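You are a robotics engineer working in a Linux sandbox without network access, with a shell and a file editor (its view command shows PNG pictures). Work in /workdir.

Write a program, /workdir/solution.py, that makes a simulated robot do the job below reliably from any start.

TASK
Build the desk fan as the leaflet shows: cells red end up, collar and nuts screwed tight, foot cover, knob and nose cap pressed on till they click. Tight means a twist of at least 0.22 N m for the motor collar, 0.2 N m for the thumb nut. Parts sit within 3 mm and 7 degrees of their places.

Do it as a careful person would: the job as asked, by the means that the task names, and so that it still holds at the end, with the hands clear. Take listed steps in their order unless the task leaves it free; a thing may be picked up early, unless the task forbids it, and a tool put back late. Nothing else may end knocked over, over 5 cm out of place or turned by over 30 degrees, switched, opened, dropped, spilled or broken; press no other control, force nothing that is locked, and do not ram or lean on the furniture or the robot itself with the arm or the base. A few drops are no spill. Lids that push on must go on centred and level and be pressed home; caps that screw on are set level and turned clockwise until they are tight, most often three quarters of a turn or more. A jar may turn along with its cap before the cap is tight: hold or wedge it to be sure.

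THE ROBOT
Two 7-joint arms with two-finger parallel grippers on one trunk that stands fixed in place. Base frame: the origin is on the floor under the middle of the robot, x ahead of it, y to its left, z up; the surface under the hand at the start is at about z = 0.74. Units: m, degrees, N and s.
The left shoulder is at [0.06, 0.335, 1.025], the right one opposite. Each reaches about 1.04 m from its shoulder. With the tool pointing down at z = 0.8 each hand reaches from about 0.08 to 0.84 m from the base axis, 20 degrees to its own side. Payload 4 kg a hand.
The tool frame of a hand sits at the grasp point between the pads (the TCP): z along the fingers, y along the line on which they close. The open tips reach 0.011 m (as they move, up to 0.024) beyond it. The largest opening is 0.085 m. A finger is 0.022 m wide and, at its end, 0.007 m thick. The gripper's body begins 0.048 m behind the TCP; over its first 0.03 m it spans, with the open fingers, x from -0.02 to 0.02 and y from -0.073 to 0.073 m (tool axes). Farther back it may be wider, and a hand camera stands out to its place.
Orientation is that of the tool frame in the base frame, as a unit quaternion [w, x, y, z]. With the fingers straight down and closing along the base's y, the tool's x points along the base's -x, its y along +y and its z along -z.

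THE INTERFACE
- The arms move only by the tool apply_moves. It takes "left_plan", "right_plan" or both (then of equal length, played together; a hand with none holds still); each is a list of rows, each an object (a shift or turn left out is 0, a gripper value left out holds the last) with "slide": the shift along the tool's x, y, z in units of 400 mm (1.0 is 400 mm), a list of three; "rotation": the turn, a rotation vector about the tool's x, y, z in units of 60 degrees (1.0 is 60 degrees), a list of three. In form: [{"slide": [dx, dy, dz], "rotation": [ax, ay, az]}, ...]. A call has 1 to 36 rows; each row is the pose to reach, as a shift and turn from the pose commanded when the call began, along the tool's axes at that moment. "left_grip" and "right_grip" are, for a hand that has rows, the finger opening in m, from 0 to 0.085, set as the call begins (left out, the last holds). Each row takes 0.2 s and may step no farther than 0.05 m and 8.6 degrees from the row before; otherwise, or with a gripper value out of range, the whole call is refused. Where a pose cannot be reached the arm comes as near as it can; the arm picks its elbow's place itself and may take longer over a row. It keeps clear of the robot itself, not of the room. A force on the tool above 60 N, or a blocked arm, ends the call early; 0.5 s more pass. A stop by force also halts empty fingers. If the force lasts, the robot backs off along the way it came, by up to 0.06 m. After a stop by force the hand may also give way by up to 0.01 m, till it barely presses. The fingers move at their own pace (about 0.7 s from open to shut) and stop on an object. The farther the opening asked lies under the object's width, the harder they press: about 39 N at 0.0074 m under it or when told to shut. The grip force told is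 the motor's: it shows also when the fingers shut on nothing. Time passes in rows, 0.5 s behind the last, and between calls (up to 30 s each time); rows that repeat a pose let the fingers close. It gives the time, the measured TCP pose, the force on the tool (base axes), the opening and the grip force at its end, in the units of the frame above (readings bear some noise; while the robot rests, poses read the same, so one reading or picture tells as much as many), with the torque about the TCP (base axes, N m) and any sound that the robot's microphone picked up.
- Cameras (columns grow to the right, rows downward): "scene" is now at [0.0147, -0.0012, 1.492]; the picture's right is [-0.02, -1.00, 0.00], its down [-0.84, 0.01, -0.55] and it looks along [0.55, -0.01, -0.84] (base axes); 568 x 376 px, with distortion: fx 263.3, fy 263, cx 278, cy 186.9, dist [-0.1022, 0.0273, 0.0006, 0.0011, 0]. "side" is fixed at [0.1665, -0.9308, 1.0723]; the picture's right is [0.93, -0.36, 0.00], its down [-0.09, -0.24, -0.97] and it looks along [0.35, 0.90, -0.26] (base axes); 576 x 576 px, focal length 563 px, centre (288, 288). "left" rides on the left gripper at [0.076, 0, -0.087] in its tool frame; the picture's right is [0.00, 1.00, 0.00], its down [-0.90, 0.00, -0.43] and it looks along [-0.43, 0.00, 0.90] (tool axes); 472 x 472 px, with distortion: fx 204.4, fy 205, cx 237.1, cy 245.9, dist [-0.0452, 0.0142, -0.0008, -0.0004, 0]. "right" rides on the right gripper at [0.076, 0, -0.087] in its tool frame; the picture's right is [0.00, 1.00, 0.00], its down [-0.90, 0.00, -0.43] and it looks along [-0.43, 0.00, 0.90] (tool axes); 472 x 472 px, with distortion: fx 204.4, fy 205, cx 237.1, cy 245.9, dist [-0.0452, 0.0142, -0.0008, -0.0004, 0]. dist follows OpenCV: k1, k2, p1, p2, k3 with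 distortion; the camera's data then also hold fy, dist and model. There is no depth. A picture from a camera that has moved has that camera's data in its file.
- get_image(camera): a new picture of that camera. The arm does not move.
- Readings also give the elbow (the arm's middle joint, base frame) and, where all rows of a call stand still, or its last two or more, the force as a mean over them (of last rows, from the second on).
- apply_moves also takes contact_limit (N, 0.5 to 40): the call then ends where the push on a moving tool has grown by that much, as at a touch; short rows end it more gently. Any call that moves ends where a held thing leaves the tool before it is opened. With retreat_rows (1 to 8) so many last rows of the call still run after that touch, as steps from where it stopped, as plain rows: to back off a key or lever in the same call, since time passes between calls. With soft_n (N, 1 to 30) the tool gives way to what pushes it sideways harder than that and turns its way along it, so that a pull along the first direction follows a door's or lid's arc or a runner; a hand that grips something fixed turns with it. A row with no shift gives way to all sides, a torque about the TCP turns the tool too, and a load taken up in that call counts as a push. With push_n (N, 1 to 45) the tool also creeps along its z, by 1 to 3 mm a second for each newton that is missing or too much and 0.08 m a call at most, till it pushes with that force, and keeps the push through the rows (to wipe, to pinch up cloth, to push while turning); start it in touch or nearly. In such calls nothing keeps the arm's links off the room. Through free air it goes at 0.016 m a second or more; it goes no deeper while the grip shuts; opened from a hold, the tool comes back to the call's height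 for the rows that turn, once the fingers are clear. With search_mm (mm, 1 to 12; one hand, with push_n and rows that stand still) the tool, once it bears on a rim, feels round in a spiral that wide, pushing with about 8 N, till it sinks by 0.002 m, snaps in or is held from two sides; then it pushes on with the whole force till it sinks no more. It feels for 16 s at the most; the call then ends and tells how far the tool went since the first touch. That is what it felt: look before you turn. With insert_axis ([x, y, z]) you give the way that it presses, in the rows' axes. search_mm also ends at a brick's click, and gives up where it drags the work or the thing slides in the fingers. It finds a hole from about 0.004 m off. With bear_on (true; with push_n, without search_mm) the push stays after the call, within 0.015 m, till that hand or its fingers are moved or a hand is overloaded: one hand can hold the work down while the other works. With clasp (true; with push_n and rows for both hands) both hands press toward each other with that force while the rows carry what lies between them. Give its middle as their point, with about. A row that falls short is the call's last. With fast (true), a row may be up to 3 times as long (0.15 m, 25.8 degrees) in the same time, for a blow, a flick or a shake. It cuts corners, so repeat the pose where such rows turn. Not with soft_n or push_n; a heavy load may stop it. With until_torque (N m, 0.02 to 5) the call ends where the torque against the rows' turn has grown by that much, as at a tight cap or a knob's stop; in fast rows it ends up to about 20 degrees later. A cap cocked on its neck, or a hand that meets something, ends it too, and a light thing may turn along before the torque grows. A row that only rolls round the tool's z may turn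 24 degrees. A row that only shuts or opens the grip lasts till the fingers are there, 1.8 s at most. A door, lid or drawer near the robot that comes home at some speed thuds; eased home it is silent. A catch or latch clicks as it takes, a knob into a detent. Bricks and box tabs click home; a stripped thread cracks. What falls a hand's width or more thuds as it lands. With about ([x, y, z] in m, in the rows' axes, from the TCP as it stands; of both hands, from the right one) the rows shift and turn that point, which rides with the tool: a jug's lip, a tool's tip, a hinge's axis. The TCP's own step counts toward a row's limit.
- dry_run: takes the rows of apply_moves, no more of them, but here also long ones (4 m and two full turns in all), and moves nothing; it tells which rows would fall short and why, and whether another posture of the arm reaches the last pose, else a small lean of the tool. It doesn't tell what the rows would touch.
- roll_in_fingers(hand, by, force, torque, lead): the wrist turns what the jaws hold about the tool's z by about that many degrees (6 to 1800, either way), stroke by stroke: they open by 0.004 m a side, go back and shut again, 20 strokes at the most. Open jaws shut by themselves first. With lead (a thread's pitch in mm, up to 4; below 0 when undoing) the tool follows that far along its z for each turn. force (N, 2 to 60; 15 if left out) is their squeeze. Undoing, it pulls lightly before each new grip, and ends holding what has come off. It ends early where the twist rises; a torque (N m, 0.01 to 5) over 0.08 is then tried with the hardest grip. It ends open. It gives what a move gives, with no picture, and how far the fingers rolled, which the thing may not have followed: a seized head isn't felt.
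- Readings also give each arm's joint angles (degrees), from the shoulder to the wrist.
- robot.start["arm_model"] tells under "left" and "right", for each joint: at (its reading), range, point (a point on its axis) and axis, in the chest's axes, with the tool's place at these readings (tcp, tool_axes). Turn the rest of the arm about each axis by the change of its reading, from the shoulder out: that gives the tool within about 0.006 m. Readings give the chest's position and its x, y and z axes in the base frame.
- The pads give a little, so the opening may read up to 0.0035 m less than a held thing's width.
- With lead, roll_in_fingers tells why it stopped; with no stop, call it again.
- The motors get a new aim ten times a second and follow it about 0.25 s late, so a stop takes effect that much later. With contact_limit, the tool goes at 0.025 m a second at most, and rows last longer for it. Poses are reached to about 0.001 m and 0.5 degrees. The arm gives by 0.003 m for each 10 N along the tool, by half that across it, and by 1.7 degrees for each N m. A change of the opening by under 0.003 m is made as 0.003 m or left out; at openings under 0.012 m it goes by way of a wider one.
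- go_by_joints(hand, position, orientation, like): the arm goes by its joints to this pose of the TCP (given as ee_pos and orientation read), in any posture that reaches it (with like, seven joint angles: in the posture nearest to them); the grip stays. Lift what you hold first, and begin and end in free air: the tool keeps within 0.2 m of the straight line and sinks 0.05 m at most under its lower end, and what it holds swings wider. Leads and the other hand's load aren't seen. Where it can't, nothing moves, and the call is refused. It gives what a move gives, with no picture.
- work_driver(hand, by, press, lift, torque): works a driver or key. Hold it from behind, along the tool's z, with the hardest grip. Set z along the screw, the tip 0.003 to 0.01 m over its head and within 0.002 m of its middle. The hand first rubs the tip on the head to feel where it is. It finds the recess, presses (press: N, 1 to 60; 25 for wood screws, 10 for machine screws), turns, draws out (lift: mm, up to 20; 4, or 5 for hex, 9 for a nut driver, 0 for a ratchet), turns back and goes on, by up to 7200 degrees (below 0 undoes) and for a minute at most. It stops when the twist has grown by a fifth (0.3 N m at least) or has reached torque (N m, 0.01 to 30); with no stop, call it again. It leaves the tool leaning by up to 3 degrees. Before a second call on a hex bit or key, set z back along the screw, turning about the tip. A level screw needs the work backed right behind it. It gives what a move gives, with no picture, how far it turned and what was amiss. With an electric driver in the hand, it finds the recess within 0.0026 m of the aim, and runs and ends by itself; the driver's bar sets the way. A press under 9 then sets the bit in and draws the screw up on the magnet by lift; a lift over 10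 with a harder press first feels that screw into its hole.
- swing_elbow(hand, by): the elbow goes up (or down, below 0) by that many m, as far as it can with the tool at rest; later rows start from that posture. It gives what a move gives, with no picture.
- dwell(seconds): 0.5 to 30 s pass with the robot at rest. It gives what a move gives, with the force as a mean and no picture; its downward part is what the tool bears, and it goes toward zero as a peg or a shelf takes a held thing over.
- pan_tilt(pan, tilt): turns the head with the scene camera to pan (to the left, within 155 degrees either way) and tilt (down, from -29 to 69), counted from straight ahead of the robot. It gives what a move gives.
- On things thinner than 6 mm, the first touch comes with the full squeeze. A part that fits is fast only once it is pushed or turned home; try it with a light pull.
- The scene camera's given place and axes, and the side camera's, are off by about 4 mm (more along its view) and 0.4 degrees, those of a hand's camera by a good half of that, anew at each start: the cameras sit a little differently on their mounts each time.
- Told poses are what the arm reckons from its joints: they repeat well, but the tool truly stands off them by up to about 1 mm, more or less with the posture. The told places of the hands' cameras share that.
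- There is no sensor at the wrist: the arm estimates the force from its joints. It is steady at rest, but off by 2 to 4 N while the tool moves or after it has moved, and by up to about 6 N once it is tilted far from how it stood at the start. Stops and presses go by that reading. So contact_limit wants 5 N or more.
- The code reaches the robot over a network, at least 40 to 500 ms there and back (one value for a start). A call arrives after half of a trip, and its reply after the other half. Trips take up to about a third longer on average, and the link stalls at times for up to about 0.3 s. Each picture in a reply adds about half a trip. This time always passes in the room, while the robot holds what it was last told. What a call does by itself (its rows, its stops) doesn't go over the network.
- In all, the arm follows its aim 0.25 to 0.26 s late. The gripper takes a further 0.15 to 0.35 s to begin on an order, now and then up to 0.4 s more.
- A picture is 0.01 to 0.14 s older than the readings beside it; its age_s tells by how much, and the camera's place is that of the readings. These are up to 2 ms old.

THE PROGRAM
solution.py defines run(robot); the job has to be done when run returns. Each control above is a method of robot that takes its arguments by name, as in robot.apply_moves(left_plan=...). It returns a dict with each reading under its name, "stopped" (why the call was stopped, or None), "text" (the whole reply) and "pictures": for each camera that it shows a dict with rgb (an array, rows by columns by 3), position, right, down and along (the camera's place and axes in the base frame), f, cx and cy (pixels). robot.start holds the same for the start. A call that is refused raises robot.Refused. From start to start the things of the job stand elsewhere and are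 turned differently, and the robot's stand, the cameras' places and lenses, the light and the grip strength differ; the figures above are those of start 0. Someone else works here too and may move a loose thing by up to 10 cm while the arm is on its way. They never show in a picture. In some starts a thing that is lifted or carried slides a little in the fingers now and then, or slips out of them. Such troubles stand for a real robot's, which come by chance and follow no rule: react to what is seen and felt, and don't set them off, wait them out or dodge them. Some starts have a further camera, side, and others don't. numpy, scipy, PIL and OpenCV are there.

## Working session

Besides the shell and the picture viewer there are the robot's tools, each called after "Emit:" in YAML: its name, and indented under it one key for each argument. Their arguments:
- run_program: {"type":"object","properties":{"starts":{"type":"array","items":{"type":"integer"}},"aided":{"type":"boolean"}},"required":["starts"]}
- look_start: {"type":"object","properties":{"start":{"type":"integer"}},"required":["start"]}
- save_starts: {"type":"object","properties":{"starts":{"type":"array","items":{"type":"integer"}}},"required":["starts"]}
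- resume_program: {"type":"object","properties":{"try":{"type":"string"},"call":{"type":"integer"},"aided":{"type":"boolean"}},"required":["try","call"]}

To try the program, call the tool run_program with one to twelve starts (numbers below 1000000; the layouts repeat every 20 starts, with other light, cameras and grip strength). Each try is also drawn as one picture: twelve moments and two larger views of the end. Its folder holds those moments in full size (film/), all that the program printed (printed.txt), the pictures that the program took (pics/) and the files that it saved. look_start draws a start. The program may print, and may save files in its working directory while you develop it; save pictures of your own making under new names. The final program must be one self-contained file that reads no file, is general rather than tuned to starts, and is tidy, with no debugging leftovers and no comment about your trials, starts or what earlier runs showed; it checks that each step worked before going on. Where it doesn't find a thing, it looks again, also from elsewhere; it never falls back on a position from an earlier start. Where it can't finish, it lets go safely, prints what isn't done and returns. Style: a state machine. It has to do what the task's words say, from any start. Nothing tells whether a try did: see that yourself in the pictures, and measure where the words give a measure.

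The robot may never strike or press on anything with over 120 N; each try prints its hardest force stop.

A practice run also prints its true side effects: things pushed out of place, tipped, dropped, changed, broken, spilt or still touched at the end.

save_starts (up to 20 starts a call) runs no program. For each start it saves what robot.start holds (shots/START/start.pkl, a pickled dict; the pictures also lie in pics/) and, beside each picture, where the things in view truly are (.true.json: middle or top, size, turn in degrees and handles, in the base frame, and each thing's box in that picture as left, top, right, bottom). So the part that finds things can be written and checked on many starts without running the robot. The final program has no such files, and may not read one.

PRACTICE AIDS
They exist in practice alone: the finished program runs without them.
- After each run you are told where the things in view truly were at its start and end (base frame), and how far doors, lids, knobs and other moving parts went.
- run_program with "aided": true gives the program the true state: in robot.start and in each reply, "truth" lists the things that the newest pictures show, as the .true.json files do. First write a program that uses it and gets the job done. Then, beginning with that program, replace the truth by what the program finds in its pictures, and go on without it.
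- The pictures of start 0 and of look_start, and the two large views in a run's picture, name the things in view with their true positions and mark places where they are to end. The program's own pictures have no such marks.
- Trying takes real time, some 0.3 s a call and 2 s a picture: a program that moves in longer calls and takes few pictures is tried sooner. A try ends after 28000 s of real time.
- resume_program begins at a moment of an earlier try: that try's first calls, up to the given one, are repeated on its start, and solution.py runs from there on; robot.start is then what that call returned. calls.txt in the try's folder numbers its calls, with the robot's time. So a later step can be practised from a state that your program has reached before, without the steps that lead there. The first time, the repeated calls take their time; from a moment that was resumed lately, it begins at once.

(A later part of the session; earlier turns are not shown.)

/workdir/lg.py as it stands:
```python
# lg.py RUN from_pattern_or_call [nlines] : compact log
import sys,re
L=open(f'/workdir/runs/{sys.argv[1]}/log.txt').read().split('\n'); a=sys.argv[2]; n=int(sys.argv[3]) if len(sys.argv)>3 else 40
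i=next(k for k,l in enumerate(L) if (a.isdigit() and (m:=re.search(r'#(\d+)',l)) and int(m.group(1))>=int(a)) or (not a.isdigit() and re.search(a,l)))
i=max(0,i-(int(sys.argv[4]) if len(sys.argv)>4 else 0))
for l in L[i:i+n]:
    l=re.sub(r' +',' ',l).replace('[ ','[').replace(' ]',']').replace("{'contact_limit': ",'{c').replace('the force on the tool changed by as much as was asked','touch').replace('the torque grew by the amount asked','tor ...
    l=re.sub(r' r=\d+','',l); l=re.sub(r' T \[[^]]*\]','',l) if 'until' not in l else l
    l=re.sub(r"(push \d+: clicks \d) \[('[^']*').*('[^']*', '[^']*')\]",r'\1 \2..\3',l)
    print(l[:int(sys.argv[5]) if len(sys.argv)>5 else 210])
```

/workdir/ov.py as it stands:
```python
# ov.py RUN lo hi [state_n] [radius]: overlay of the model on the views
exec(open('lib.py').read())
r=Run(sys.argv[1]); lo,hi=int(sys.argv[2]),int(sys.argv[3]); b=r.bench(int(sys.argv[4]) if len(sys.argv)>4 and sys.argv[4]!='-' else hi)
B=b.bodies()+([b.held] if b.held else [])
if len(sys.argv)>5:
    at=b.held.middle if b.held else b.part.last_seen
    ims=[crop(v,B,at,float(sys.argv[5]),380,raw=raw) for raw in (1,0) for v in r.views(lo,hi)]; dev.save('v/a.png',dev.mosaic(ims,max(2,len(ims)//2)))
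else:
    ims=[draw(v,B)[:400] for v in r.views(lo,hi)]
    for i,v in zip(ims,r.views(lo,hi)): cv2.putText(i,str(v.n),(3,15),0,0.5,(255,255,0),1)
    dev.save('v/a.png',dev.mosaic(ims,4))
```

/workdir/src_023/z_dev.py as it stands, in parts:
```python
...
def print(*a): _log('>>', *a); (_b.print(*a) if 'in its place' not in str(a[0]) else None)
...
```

```bash
cd /workdir; python lg.py 023_start38 'LOOK foot cover' 62 0 200
```

```text
LOOK foot cover #180 t=437 
 swing {'hand': 'left', 'by': 0.03157695151457374} None [-6.0, 35.1, -15.7, 134.7, -9.0, -13.4, 17.7]
 locate foot cover [649.2 188.3 760.] t90.3 y156 c0.95 e0.93 n389 h1.0 m1.02 TRUTH d=[0.5 -1.2 -0.2] tilt 90 yaw -113.0 z [0.74, 0.78]
MAKE_PLAN foot cover #186 t=451 
 plan 8.1s left seat None cost 4.1 w69 tip [1.5 39.5 34.5] | lean 45 tw 57 op 83 fall 0.0 c 1.9 [649.2 188.3 760.] t90.3 y156 | lean 45 tw 82 op 83 fall 0.0 c 2.2 [642. 177. 798.] t90.0 y-135
PICK foot cover #186 t=451 
 still True [649.2 188.4 760.] t90.3 y128 c0.93 e0.71 n254 h0 m0.66 TRUTH d=[0.4 -1.1 -0.1] tilt 90 yaw -113.0 z [0.74, 0.78]
 #189 7 {c8} [637.5 248.8 773.3] w 0.0852 F [-0.4, -0.6, 2.3] 
 load [-0.4 0.4 6.1] [-0. 0.3 0.2] w 0.0688 [0.61 240.] TRUTH d=[-0.8 -2.5 -0.7] tilt 90 yaw -113.0 z [0.74, 0.78]
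CARRY foot cover #192 t=467 
 load [-1.5 0.4 4.8] [-0.2 -0.1 0.3] w 0.0688 [0.78 240.] TRUTH d=[-0.6 -1.3 -1.9] tilt 90 yaw -110.0 z [0.756, 0.873]
PUT_DOWN foot cover #194 t=471 
 #195 6 {c6} [608.8 193.2 848.3] w 0.0688 F [-0.1, -1.4, 2.6] 
LOOK foot cover #196 t=475 
 swing {'hand': 'left', 'by': 0.06690597647937568} None [45.7, 46.2, 14.5, 97.8, 54.5, 43.4, -124.2]
 locate foot cover [642.5 176.9 797.6] t90.3 y-135 c0.93 e0.94 n268 h1.0 m1.01 TRUTH d=[0.1 -1.6 -0.6] tilt 90 yaw 135.0 z [0.74, 0.856]
MAKE_PLAN foot cover #202 t=486 
 plan 0.1s left seat 0 cost 4.6 w40 tip [0. 10.6 51.2] | lean 53 tw 124 op 54 fall 0.0 c 3.2 [642.5 176.9 797.6] t90.3 y45 | lean 37 tw -50 op 54 fall 0.0 c 1.3 [454.5 -189.1 761.] t0.0 y180
PICK foot cover #202 t=486 
 swing {'hand': 'left', 'by': 0.042643490885285434} None [25.1, 31.9, 18.7, 96.8, 165.7, -46.1, -167.0]
 #204 30 {'left_grip': 0.054} [574.1 220.9 885.1] w 0.054 F [-0.1, 0.3, 0.5] left hand out of reach, approached as far as the arm can: row 14 (row 14: joint 7 at its end (1 is at the shoulder); short 
>> Blocked: the arm fell short
BACK_OFF foot cover #204 t=492 
 #205 3 {} [573.8 221.5 887.] w 0.054 F [-0.8, -0.7, 1.5] left hand out of reach, approached as far as the arm can: row 1 (row 1: joint 7 at its end (1 is at the shoulder); short by 0.008 m and 0.0 de
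>> Blocked: the arm fell short
BACK_OFF foot cover #205 t=493 
 #206 3 {} [573.8 221.7 889.7] w 0.054 F [-0.8, -1.1, 1.2] left hand out of reach, approached as far as the arm can: row 1 (row 1: joint 7 at its end (1 is at the shoulder); short by 0.008 m and 0.0 d
>> Blocked: the arm fell short
BACK_OFF foot cover #206 t=494 
 #207 3 {} [573.9 222. 891.8] w 0.054 F [-0.3, -0.8, 1.1] left hand out of reach, approached as far as the arm can: row 1 (row 1: joint 7 at its end (1 is at the shoulder); short by 0.008 m and 0.0 de
>> Blocked: the arm fell short
BACK_OFF foot cover #207 t=495 
 #208 3 {} [573.8 221.6 893.7] w 0.054 F [-0.9, -0.9, 1.0] left hand out of reach, approached as far as the arm can: row 1 (row 1: joint 7 at its end (1 is at the shoulder); short by 0.008 m and 0.0 d
>> Blocked: the arm fell short
BACK_OFF foot cover #208 t=496 
 #209 3 {} [572.9 222.1 895.7] w 0.054 F [-0.8, -0.6, 1.3] left hand out of reach, approached as far as the arm can: row 1 (row 1: joint 7 at its end (1 is at the shoulder); short by 0.008 m and 0.0 d
>> Blocked: the arm fell short
BACK_OFF foot cover #209 t=496 
 #210 3 {} [573.1 222.3 898.4] w 0.054 F [-1.0, 0.8, 0.7] left hand out of reach, approached as far as the arm can: row 1 (row 1: joint 7 at its end (1 is at the shoulder); short by 0.008 m and 0.0 de
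>> Blocked: the arm fell short
BACK_OFF foot cover #210 t=497 
 #211 3 {} [572.1 223. 900.8] w 0.054 F [-1.5, 1.2, 0.7] left hand out of reach, approached as far as the arm can: row 1 (row 1: joint 7 at its end (1 is at the shoulder); short by 0.008 m and 0.0 deg
>> Blocked: the arm fell short
BACK_OFF foot cover #211 t=498 
 #212 3 {} [572.4 223. 903.3] w 0.054 F [-1.6, 1.3, 0.8] left hand out of reach, approached as far as the arm can: row 1 (row 1: joint 7 at its end (1 is at the shoulder); short by 0.008 m and 0.0 deg
>> Blocked: the arm fell short
BACK_OFF foot cover #212 t=499 
 #213 3 {} [572.7 223.3 905.] w 0.054 F [-0.8, 0.3, 0.8] left hand out of reach, approached as far as the arm can: row 1 (row 1: joint 7 at its end (1 is at the shoulder); short by 0.008 m and 0.0 deg
>> Blocked: the arm fell short
BACK_OFF foot cover #213 t=500 
 #214 3 {} [571.7 223.9 907.4] w 0.054 F [-0.8, 0.6, 1.5] left hand out of reach, approached as far as the arm can: row 1 (row 1: joint 7 at its end (1 is at the shoulder); short by 0.008 m and 0.0 de
>> Blocked: the arm fell short
BACK_OFF foot cover #214 t=500 
 #215 3 {} [572.1 223.9 909.6] w 0.054 F [-0.2, 0.8, 0.7] left hand out of reach, approached as far as the arm can: row 1 (row 1: joint 7 at its end (1 is at the shoulder); short by 0.008 m and 0.0 de
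>> Blocked: the arm fell short
BACK_OFF foot cover #215 t=501 
 #216 3 {} [571.4 224.1 912.3] w 0.054 F [-0.2, 0.8, 1.0] left hand out of reach, approached as far as the arm can: row 1 (row 1: joint 7 at its end (1 is at the shoulder); short by 0.008 m and 0.0 de
>> Blocked: the arm fell short
>> Giving up: the foot cover does not go into its place
 swing {'hand': 'left', 'by': 0.13478440231430364} None [49.8, 52.0, 85.4, 114.2, 92.5, -78.7, -175.8]
>> Not done: foot cover, speed knob, rotor, nose cap, drum, front guard, bush, bush, bush, bush, thumb nut, thumb nut, thumb nut, thumb nut
>> real 802s
```

```bash
cd /workdir; grep -h "swing" runs/023_*/log.txt | python -c "
import sys,re,numpy as np
J=np.array([eval(l[l.rindex('['):]) for l in sys.stdin]); print(len(J),'flipped',(J[:,5]<15).sum(),'j5big',(abs(J[:,4])>90).sum())
print(J[(J[:,5]<25)|(abs(J[:,4])>90)].round())
"; grep -c "out of reach" runs/023_*/log.txt | tr '\n' ' '; python -c "
import pickle
m=pickle.load(open('shots/0/start.pkl','rb'))['arm_model']
for s in ('left','right'):
    print(s); 
    for j in (m[s]['joints'] if 'joints' in m[s] else m[s]): print(j)
" | cut -c1-200
```

```text
131 flipped 21 j5big 11
[[  41.   38.   20.  122.   55.   14.  -78.]
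 [ -52.   58.  -42.  113.  -76.    8.  148.]
 [  28.   46.   16.  133.  -24.  -46.  -12.]
 [  10.   37.  -18.   94. -164.  -44.  168.]
 [   6.   50.  -16.   74. -165.  -57.  167.]
 [  28.   56.  -15.   60. -167.  -65.  152.]
 [  29.   38.  -17.   91. -163.  -41.  167.]
 [  -5.   34.  -16.  121. -161.  -28.  157.]
 [  35.   58.  -14.   51. -168.  -72.  134.]
 [  30.   36.  -16.   88. -166.  -46.  169.]
 [   0.   31.  -19.  115.  -20.   15.   31.]
 [  26.   54.   14.   94.   81.   24. -127.]
 [  19.   51.   15.  107.  -28.  -27.    0.]
 [ -11.   27.  -23.  108. -164.  -40.  165.]
 [  84.   77.   66.  133. -170.   17.   81.]
 [ -25.   35.  -19.  108.  -54.   12.   38.]
 [   1.   32.  -20.  134.   48.   -8.  -31.]
 [   7.   36.  -16.  102.  -13.   21.   23.]
 [ -10.   51.  -14.  110.   12.  -31.    9.]
 [  26.   54.   13.   96.  -54.  -24.   21.]
 [ -14.   33.  -23.  134.   41.   -7.  -23.]
 [  -6.   35.  -16.  135.   -9.  -13.   18.]
 [  25.   32.   19.   97.  166.  -46. -167.]
 [  50.   52.   85.  114.   92.  -79. -176.]]
runs/023_start20/log.txt:0 runs/023_start21/log.txt:0 runs/023_start22/log.txt:0 runs/023_start23/log.txt:0 runs/023_start25/log.txt:0 runs/023_start27/log.txt:0 runs/023_start30/log.txt:0 runs/023_start31/log.txt:0 runs/023_start34/log.txt:0 runs/023_start37/log.txt:0 runs/023_start38/log.txt:13 runs/023_start39/log.txt:0 left
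at
range
point
axis
slides
tcp
tool_axes
right
at
range
point
axis
slides
tcp
tool_axes
```

```bash
cd /workdir; python -c "
import pickle,numpy as np
np.set_printoptions(suppress=True,precision=3,linewidth=200)
m=pickle.load(open('shots/0/start.pkl','rb'))['arm_model']
for k in ('range','at','point','axis'): print(k,np.array(m['left'][k]).tolist())
print(m['right']['range'])
"; cat t6.py
```

```text
range [[-175.0, 175.0], [-126.0, 126.0], [-175.0, 175.0], [2.0, 145.0], [-175.0, 175.0], [-117.0, 117.0], [-175.0, 175.0]]
at [0.74, 22.58, -42.18, 80.0, 15.11, 82.98, 137.42]
point [[0.06, 0.33, -0.1284], [0.0601, 0.3354, 0.0], [0.1409, 0.3407, 0.1942], [0.2177, 0.335, 0.3901], [0.3663, 0.1905, 0.3668], [0.4437, 0.1194, 0.3541], [0.444, 0.1191, 0.1866]]
axis [[0.0, 0.0, -1.0], [0.0128, 0.9999, 0.0], [0.384, -0.0049, 0.9233], [0.6294, 0.733, -0.2578], [0.732, -0.6707, -0.1199], [0.6757, 0.7372, 0.001], [0.0024, -0.0008, -1.0]]
[[-175.0, 175.0], [-126.0, 126.0], [-175.0, 175.0], [2.0, 145.0], [-175.0, 175.0], [-117.0, 117.0], [-175.0, 175.0]]
# offline planner chains from truth layouts
exec(open('lib.py').read())
import builtins
from multiprocessing import Pool
R0=Run('017_start2')
NAMES={'motor':'desk fan motor','cell':'blue cell','rotor':'white fan rotor','drum':'fan drum','bush':'orange bush'}
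def layout(s):
    f=f'shots/{s}/pics/000_scene.png'; p=dev.loadcam(f); job=Job(FakeRobot(R0)); b=job.bench; b.find_fixtures(View(Camera(p),p))
    T={}
    for g in glob.glob(f'shots/{s}/pics/*.true.json'):
        d=json.load(open(g)); d=d if isinstance(d,list) else d.get('things',d)
        for t in d: T[(t['name'],tuple(np.round(t['centre'],2)))]=t
    for part in b.parts:
        k=[k for k in T if k[0]==NAMES.get(part.kind.name,part.kind.name)]
        if not k: continue
        t=T.pop(k[0]); c=np.array(t['centre']); ax=turn(Z,t['yaw']+(90 if part.kind in(COVER,SWITCH) else 0))
        if part.kind is COVER: ax=turn(Z,t['yaw']+90)@turn(Y,90)
        pose=frame(c-ax@part.shape.middle,ax); cl=apply(pose,part.shape.cloud); part.place(raised(pose,(b.floor(cl)-cl[:,2]).max()))
        if part.kind is CELL: b.fixtures.append(Body(CELL_HOLDER,part.pose))
    for part in b.parts:
        if part.pose is None: part.place(b.tray.pose@frame((-.1,-.1+.065*(b.parts.index(part)%4),TRAY_FLOOR)))
    b.outline=cv2.convexHull(b.cloud(*b.fixtures)[:, :2].astype(np.float32))[:, 0]
    return job
def advance(job,index):
    b=job.bench
    for p in b.parts[:index]: p.seat=b.free_seats(p.kind)[0]; p.place(b.seat(p.kind,p.seat))
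    job.part=b.parts[index]
def chain(job,most=7):
    part=job.part; out=[]; t=time.time()
    for k in range(most):
        part.tries+=1; r=job.make_plan()
        if r.__name__!='pick': return False,out+['none'],time.time()-t
        p=job.plan; up=p.goal.pose[2,:3]
        out.append(f"{p.arm.side[0]}{'S' if p.seat is not None else 'XYZ'[abs(up).argmax()]}{angle((p.start.pose@p.hold)[:3,2],-Z):.0f}/{angle((p.goal.pose@p.hold)[:3,2],-Z):.0f}")
        if p.seat is not None: return True,out,time.time()-t
        part.place(p.goal.pose)
    return False,out,time.time()-t
def print(*a): pass
def shove(job,part,rng,most=0.1,spin=0):
    b=job.bench; cloud=cKDTree(b.cloud(part)[:,:2])
    for _ in range(100):
        pose=shifted(turned(part.pose,turn(Z,rng.uniform(-spin,spin)),part.middle),rng.uniform(0.04,most)*heading(rng.uniform(0,360)))
        if cloud.query(apply(pose,part.shape.cloud)[:,:2])[0].min()>0.004: part.place(pose); return
def one(a):
    s,seed=a; job=layout(s); advance(job,5); rng=np.random.default_rng(seed*100+s)
    if seed: shove(job,job.part,rng,spin=180)
    at=f'{job.part.middle[:2]} {bearing(job.part.pose[:3,1]):.0f}'
    ok,out,t=chain(job); return f"{s} {seed} {at} {'ok' if ok else 'FAIL'} {' '.join(out)} {t:.0f}s"
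if __name__=='__main__':
    with Pool(2) as P:
        for r in P.imap(one,[(s,seed) for seed in map(int,sys.argv[1:]) for s in range(20)]): builtins.print(r,flush=True)
```

```bash
cd /workdir; grep "search front guard" runs/023_start37/log.txt | cut -c1-200; python lg.py 023_start37 'LOOK front guard' 24 0 220; echo; grep -h -E "^   (locate|still|check).*" runs/023_*/log.txt | grep -E "locate front|locate drum" | awk '{print $2,$3,$(NF-15),$(NF-14),$(NF-13),$(NF-12)}' | head -0; for d in runs/023_*; do grep -E "^   base" $d/log.txt | awk -v d=${d#runs/023_start} '{gsub(/[][]/," "); printf "%s/%.1f ", $5,$6} END{print " <",d}'; done
```

```text
   search front guard 12.6s: [428.4 334.8 739.6] t0.4 y3 c0.90 e0.39 n2230 h0 m0.35
LOOK front guard #394 t=860 
 locate front guard [427.9 334.5 739.3] t0.3 y2 c0.98 e0.48 n1211 h0 m0.47 TRUTH d=[2. -0.5 -0.7] tilt 0 yaw -87.0 z [0.74, 0.754]
MAKE_PLAN front guard #399 t=872 
 plan 0.1s left seat 0 cost 0.1 w36 tip [0. 0. 5.3] | lean 0 tw 2 op 50 fall 0.0 c 0.0 [427.9 334.5 739.3] t0.3 y-178 | lean 0 tw 35 op 50 fall 0.0 c 0.1 [560.1 -40.4 813.7] t0.0 y179
PICK front guard #399 t=872 
 still True [427.8 335.2 739.1] t0.1 y-178 c0.92 e0.32 n516 h0 m0.30 TRUTH d=[1.8 0.2 -0.9] tilt 0 yaw -87.0 z [0.74, 0.754]
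 #402 4 {c8} [427.9 335.1 767.1] w 0.0503 F [-0.2, -0.6, 2.7] 
 load [-0. -0.8 19.2] [-0.1 0.3 0.5] w 0.036 [0.75 443.] TRUTH d=[1.7 1.2 -1.] tilt 0 yaw -87.0 z [0.74, 0.754]
CARRY front guard #405 t=879 
 load [0.4 -0.7 19.2] [-0.2 0.4 0.4] w 0.0357 [0.62 443.] TRUTH d=[1.9 -0. -0.9] tilt 0 yaw -85.0 z [0.851, 0.866]
 base [560.7 -40.7 740.] -1.7 [0.35 734.]
INSERT front guard #407 t=886 
 #409 9 {c6} [560.7 -41.4 865.5] w 0.0357 F [1.0, 0.1, 0.8] row 3: touch
 #410 2 {'push_n': 8, 'search_mm': 4} [559. -47. 855.5] w 0.0357 F [0.4, 0.3, 2.6] row 2: it sank and bears again, or is held from two sides the left tool went since the first touch: [-0.002, -0.0054, -0.0101]
 #412 5 {c6} [559.1 -47.3 855.2] w 0.0357 F [-0.5, 0.7, 1.5] row 3: touch
 #413 2 {'push_n': 20, 'search_mm': 4} [555.6 -47. 846.3] w 0.0357 F [-1.1, 0.4, 1.3] row 2: it sank and bears again, or is held from two sides the left tool went since the first touch: [-0.0041, 0.0008, -0.0087]
 #415 3 {c6} [555.7 -47.2 846.3] w 0.0357 F [-0.8, 0.3, 1.0] row 3: touch
BACK_OFF front guard #415 t=905 gap 4.4
CARRY front guard #416 t=906 
 swing {'hand': 'left', 'by': 0.016839578359364032} None [46.1, 49.2, 16.0, 63.2, -9.7, 66.2, -30.7]
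 load [-0.2 -0.7 19.2] [-0.3 -0.1 0.] w 0.0357 [0.61 441.] TRUTH d=[0.9 -0.5 -1.3] tilt 1 yaw -85.0 z [0.85, 0.867]
 base [562. -41. 740.1] -1.93 [0.42 740.]
INSERT front guard #419 t=909 
 #421 9 {c6} [561.9 -42.6 865.] w 0.0357 F [2.5, 0.1, 2.8] row 3: touch

-0.04/0.8 0.07/0.8 -0.44/0.7 -0.46/0.8 -0.4/0.7 -0.15/0.7 -0.25/0.8 -0.28/0.5 -0.28/0.2 0.0/0.6 0.04/0.5 -0.25/0.5 -0.39/0.6 -0.16/0.6 -0.25/0.6 -0.25/0.6 -0.67/0.6 -0.31/0.5 -0.53/0.5  < 20
-0.17/0.8 -0.17/0.8 -0.59/0.8 -0.67/0.8 -0.1/0.7 -0.01/0.7 -0.14/0.8 0.09/0.4 -0.16/0.7 -0.03/0.6 0.03/0.5 -0.16/0.6 -0.53/0.6 -0.15/0.6 -0.02/0.6 -0.01/0.6 -0.39/0.6 -0.21/0.5 -0.5/0.6  < 21
-0.2/0.8 -0.14/0.8 -0.6/0.8 -0.68/0.8 -0.56/0.7 -0.39/0.7 -0.38/0.7 -0.4/0.7 -0.32/0.8 -0.33/0.8 -0.33/0.8  < 22
0.3/0.8 0.26/0.8 0.06/0.7 0.12/0.7 -0.08/0.4 0.09/0.8 0.03/0.8 0.05/0.4 0.07/0.6 -0.01/0.6 -0.06/0.5 0.03/0.5 0.17/0.5 0.36/0.5 0.25/0.5 0.27/0.6 -0.24/0.5 -0.05/0.5 -0.11/0.6  < 23
0.14/0.8 0.16/0.8 -0.24/0.7 -0.26/0.8 -0.2/0.7 -0.19/0.8 -0.03/0.8 0.24/0.4 -0.04/0.6 0.2/0.6 0.14/0.5 0.03/0.6 -0.15/0.6 0.06/0.6 0.08/0.6 0.13/0.6 -0.49/0.5 -0.22/0.5 -0.23/0.6  < 25
-0.13/0.8 -0.17/0.8 -0.62/0.8 -0.67/0.8 -0.55/0.8 -0.85/0.6 -0.69/0.8 -0.69/0.1 -0.47/0.6 -0.62/0.4 -0.69/0.6 -0.69/0.2 -0.49/0.6 -0.35/0.5 -0.41/0.5 -0.47/0.6 -0.64/0.6 -0.52/0.5 -0.62/0.6  < 27
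0.1/0.8 0.05/0.7 -0.35/0.7 -0.31/0.7 -0.17/0.6 -0.09/0.3 0.15/0.7 0.37/0.4 0.21/0.6 0.47/0.5 0.56/0.6 0.44/0.6 0.27/0.5 0.51/0.5 0.49/0.6 0.44/0.6 0.12/0.5 0.07/0.5 -0.25/0.5  < 30
0.05/0.8 0.08/0.7  < 31
-0.13/0.8 -0.21/0.8 -0.6/0.8 -0.53/0.8 -0.55/0.7 -0.58/0.9 -0.41/0.8 -0.33/0.3 -0.48/0.6 -0.67/0.4 -0.41/0.6 -0.66/0.6 -0.72/0.5 -0.84/0.5 -0.61/0.6 -0.57/0.6 -0.87/0.6 -0.76/0.5 -0.61/0.6  < 34
0.1/0.8 0.18/0.8 -0.29/0.7 -0.23/0.8 -0.15/0.6 -0.18/0.3 0.09/0.8 -1.26/0.5 -0.39/0.6 -1.49/0.6 -1.7/0.3 -1.93/0.4 -1.58/0.5 -0.96/0.5 -0.28/0.5 -0.14/0.5 -0.2/0.3 -0.26/0.4 -0.91/0.4 -0.82/0.4 -0.43/0.3  < 37
-0.1/0.8 -0.13/0.8 -0.54/0.7 -0.51/0.7 -0.49/0.6  < 38
0.45/0.8 0.56/0.8 0.08/0.8 0.03/0.7 0.02/0.7 -0.42/0.7 0.11/0.8 -0.22/0.5 0.04/0.6 -0.13/0.6 -0.16/0.6 0.06/0.5 0.1/0.5 0.26/0.6 0.63/0.6 0.69/0.5 -0.02/0.5 0.01/0.5 0.03/0.6  < 39
```

```bash
cd /workdir; grep -h -A12 "^LOOK front" runs/023_*/log.txt | grep -E "locate front|load|check" | sed 's/  */ /g; s/z \[.*//' | cut -c1-140 | head -34; python ov.py 023_start37 395 407 402
```

```text
 locate front guard [423.5 284.6 738.9] t0.1 y87 c0.94 e0.84 n1178 h0 m0.79 TRUTH d=[ 1.5 -0.4 -1.1] tilt 0 yaw -93.0 
 load [ 0.3 0.5 19.8] [0.2 0. 0.2] w 0.036 [ 0.77 449. ] TRUTH d=[ 1.4 -0.3 -1. ] tilt 0 yaw -93.0 
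 load [ 0.3 0.9 19.8] [ 0.2 -0. 0.2] w 0.036 [ 0.69 449. ] TRUTH d=[ 1.9 -1.4 -0.5] tilt 0 yaw -90.0 
 locate front guard [516.3 304.8 738.5] t0.1 y3 c0.99 e0.84 n1240 h0 m0.83 TRUTH d=[-0.7 -0.2 -1.5] tilt 0 yaw 3.0 
 locate front guard [598. 309.2 738.9] t0.2 y1 c0.99 e0.79 n718 h0 m0.78 TRUTH d=[-0. 0.3 -1.1] tilt 0 yaw 1.0 
 locate front guard [598. 309.1 738.6] t0.1 y1 c0.99 e0.84 n1314 h0 m0.82 TRUTH d=[ 0. 0.2 -1.4] tilt 0 yaw 1.0 
 load [-0.6 0. 19.4] [0.3 0. 0.1] w 0.0359 [ 0.73 446. ] TRUTH d=[-0.2 -0.5 -1.3] tilt 0 yaw 1.0 
 load [-0.2 -0.1 19.4] [ 0.3 -0.1 0.1] w 0.0359 [ 0.69 446. ] TRUTH d=[ 0. 0.3 -1.5] tilt 0 yaw 0.0 
 locate front guard [493.5 296.5 737.6] t0.1 y75 c0.99 e0.82 n1226 h0 m0.78 TRUTH d=[-0.5 -0.5 -2.4] tilt 0 yaw -15.0 
 load [-2.5 1.4 20.8] [-0. 0. -0.1] w 0.036 [ 0.77 409. ] TRUTH d=[-0.9 -0.7 -2.4] tilt 0 yaw -15.0 
 load [-2.5 1.2 20.8] [0.1 0. 0. ] w 0.036 [ 0.73 412. ] TRUTH d=[-1.2 -1.7 -2. ] tilt 0 yaw 0.0 
 locate front guard [502.2 339.5 738.9] t0.2 y0 c0.98 e0.79 n1232 h0 m0.77 TRUTH d=[-0.8 -0.5 -1.1] tilt 0 yaw -90.0 
 load [-0.6 0.5 19.3] [0.1 0.1 0.3] w 0.036 [ 0.74 439. ] TRUTH d=[-0.8 -0.4 -1.1] tilt 0 yaw -90.0 
 load [-0.4 0.4 19.2] [0.1 0. 0.2] w 0.036 [ 0.65 441. ] TRUTH d=[-0.6 -0.5 -1.6] tilt 0 yaw -90.0 
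 locate front guard [493.1 191.8 738.4] t0.4 y17 c0.95 e0.69 n1232 h0 m0.64 TRUTH d=[ 0.1 0.8 -1.6] tilt 0 yaw 108.0 
 load [-5.3 -1.5 23. ] [0.3 0.2 0.2] w 0.036 [ 0.7 381. ] TRUTH d=[-0.3 1.1 -1.7] tilt 0 yaw 108.0 
 load [-5.6 -1.6 22.8] [0.2 0.1 0.2] w 0.036 [ 0.7 381. ] TRUTH d=[-0.1 1.4 -1.7] tilt 0 yaw 90.0 
 locate front guard [500.2 303.7 739.5] t0.2 y82 c0.99 e0.83 n1226 h0 m0.82 TRUTH d=[-0.8 1.7 -0.5] tilt 0 yaw 172.0 
 locate front guard [483. 251.3 739.1] t0.2 y80 c0.99 e0.85 n1345 h0 m0.84 TRUTH d=[ 0.1 0.3 -0.9] tilt 0 yaw 170.0 
 locate front guard [482.9 251.8 739.1] t0.2 y80 c0.98 e0.79 n1212 h0 m0.77 TRUTH d=[-0.1 0.8 -0.9] tilt 0 yaw 170.0 
 load [-4.2 -0.3 20.5] [0.3 0.1 0.1] w 0.0359 [ 0.77 390. ] TRUTH d=[-0.2 0.3 -0.9] tilt 0 yaw 170.0 
 load [-3.8 0. 20.5] [0.4 0.2 0.1] w 0.0359 [ 0.7 392. ] TRUTH d=[ 0.1 1.2 -1.6] tilt 1 yaw -180.0 
 locate front guard [536.8 237.4 738.8] t0.2 y81 c0.99 e0.82 n1274 h0 m0.80 TRUTH d=[-0.2 1.4 -1.2] tilt 0 yaw -99.0 
 load [-4. -0.2 19.7] [0.1 0.2 0.1] w 0.036 [ 0.78 388. ] TRUTH d=[-1.1 1. -1.2] tilt 0 yaw -99.0 
 load [-4.1 -0.4 19.7] [0.2 0.1 0. ] w 0.036 [ 0.71 387. ] TRUTH d=[-0.2 0.7 -1.5] tilt 1 yaw -91.0 
 locate front guard [427.9 334.5 739.3] t0.3 y2 c0.98 e0.48 n1211 h0 m0.47 TRUTH d=[ 2. -0.5 -0.7] tilt 0 yaw -87.0 
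 load [-0. -0.8 19.2] [-0.1 0.3 0.5] w 0.036 [ 0.75 443. ] TRUTH d=[ 1.7 1.2 -1. ] tilt 0 yaw -87.0 
 load [ 0.4 -0.7 19.2] [-0.2 0.4 0.4] w 0.0357 [ 0.62 443. ] TRUTH d=[ 1.9 -0. -0.9] tilt 0 yaw -85.0 
 locate front guard [458.5 188.8 739.1] t0.1 y164 c0.86 e0.54 n1247 h0 m0.46 TRUTH d=[ 1.5 -1.2 -0.9] tilt 0 yaw -97.0 
 load [ 0.2 -0.7 19.1] [ 0.3 -0.1 0.5] w 0.0357 [ 0.64 444. ] TRUTH d=[ 1.9 0.8 -1.5] tilt 0 yaw -97.0 
 load [ 0.1 -1. 19. ] [ 0.1 -0.2 0.7] w 0.0357 [ 0.6 441. ] TRUTH d=[ 1.4 0. -1. ] tilt 0 yaw -83.0 
 locate front guard [578.8 342.1 738.9] t0.1 y87 c0.99 e0.84 n1350 h0 m0.83 TRUTH d=[ 0.8 -0.9 -1.1] tilt 0 yaw -93.0 
 load [-0.5 0.6 19. ] [0.4 0.1 0.1] w 0.036 [ 0.76 439. ] TRUTH d=[ 0.8 -0.4 -1.1] tilt 0 yaw -93.0 
 load [-0.8 0.6 19. ] [ 0.4 -0. 0.1] w 0.036 [ 0.72 439. ] TRUTH d=[ 0.2 -1. -1.5] tilt 0 yaw -90.0 
```

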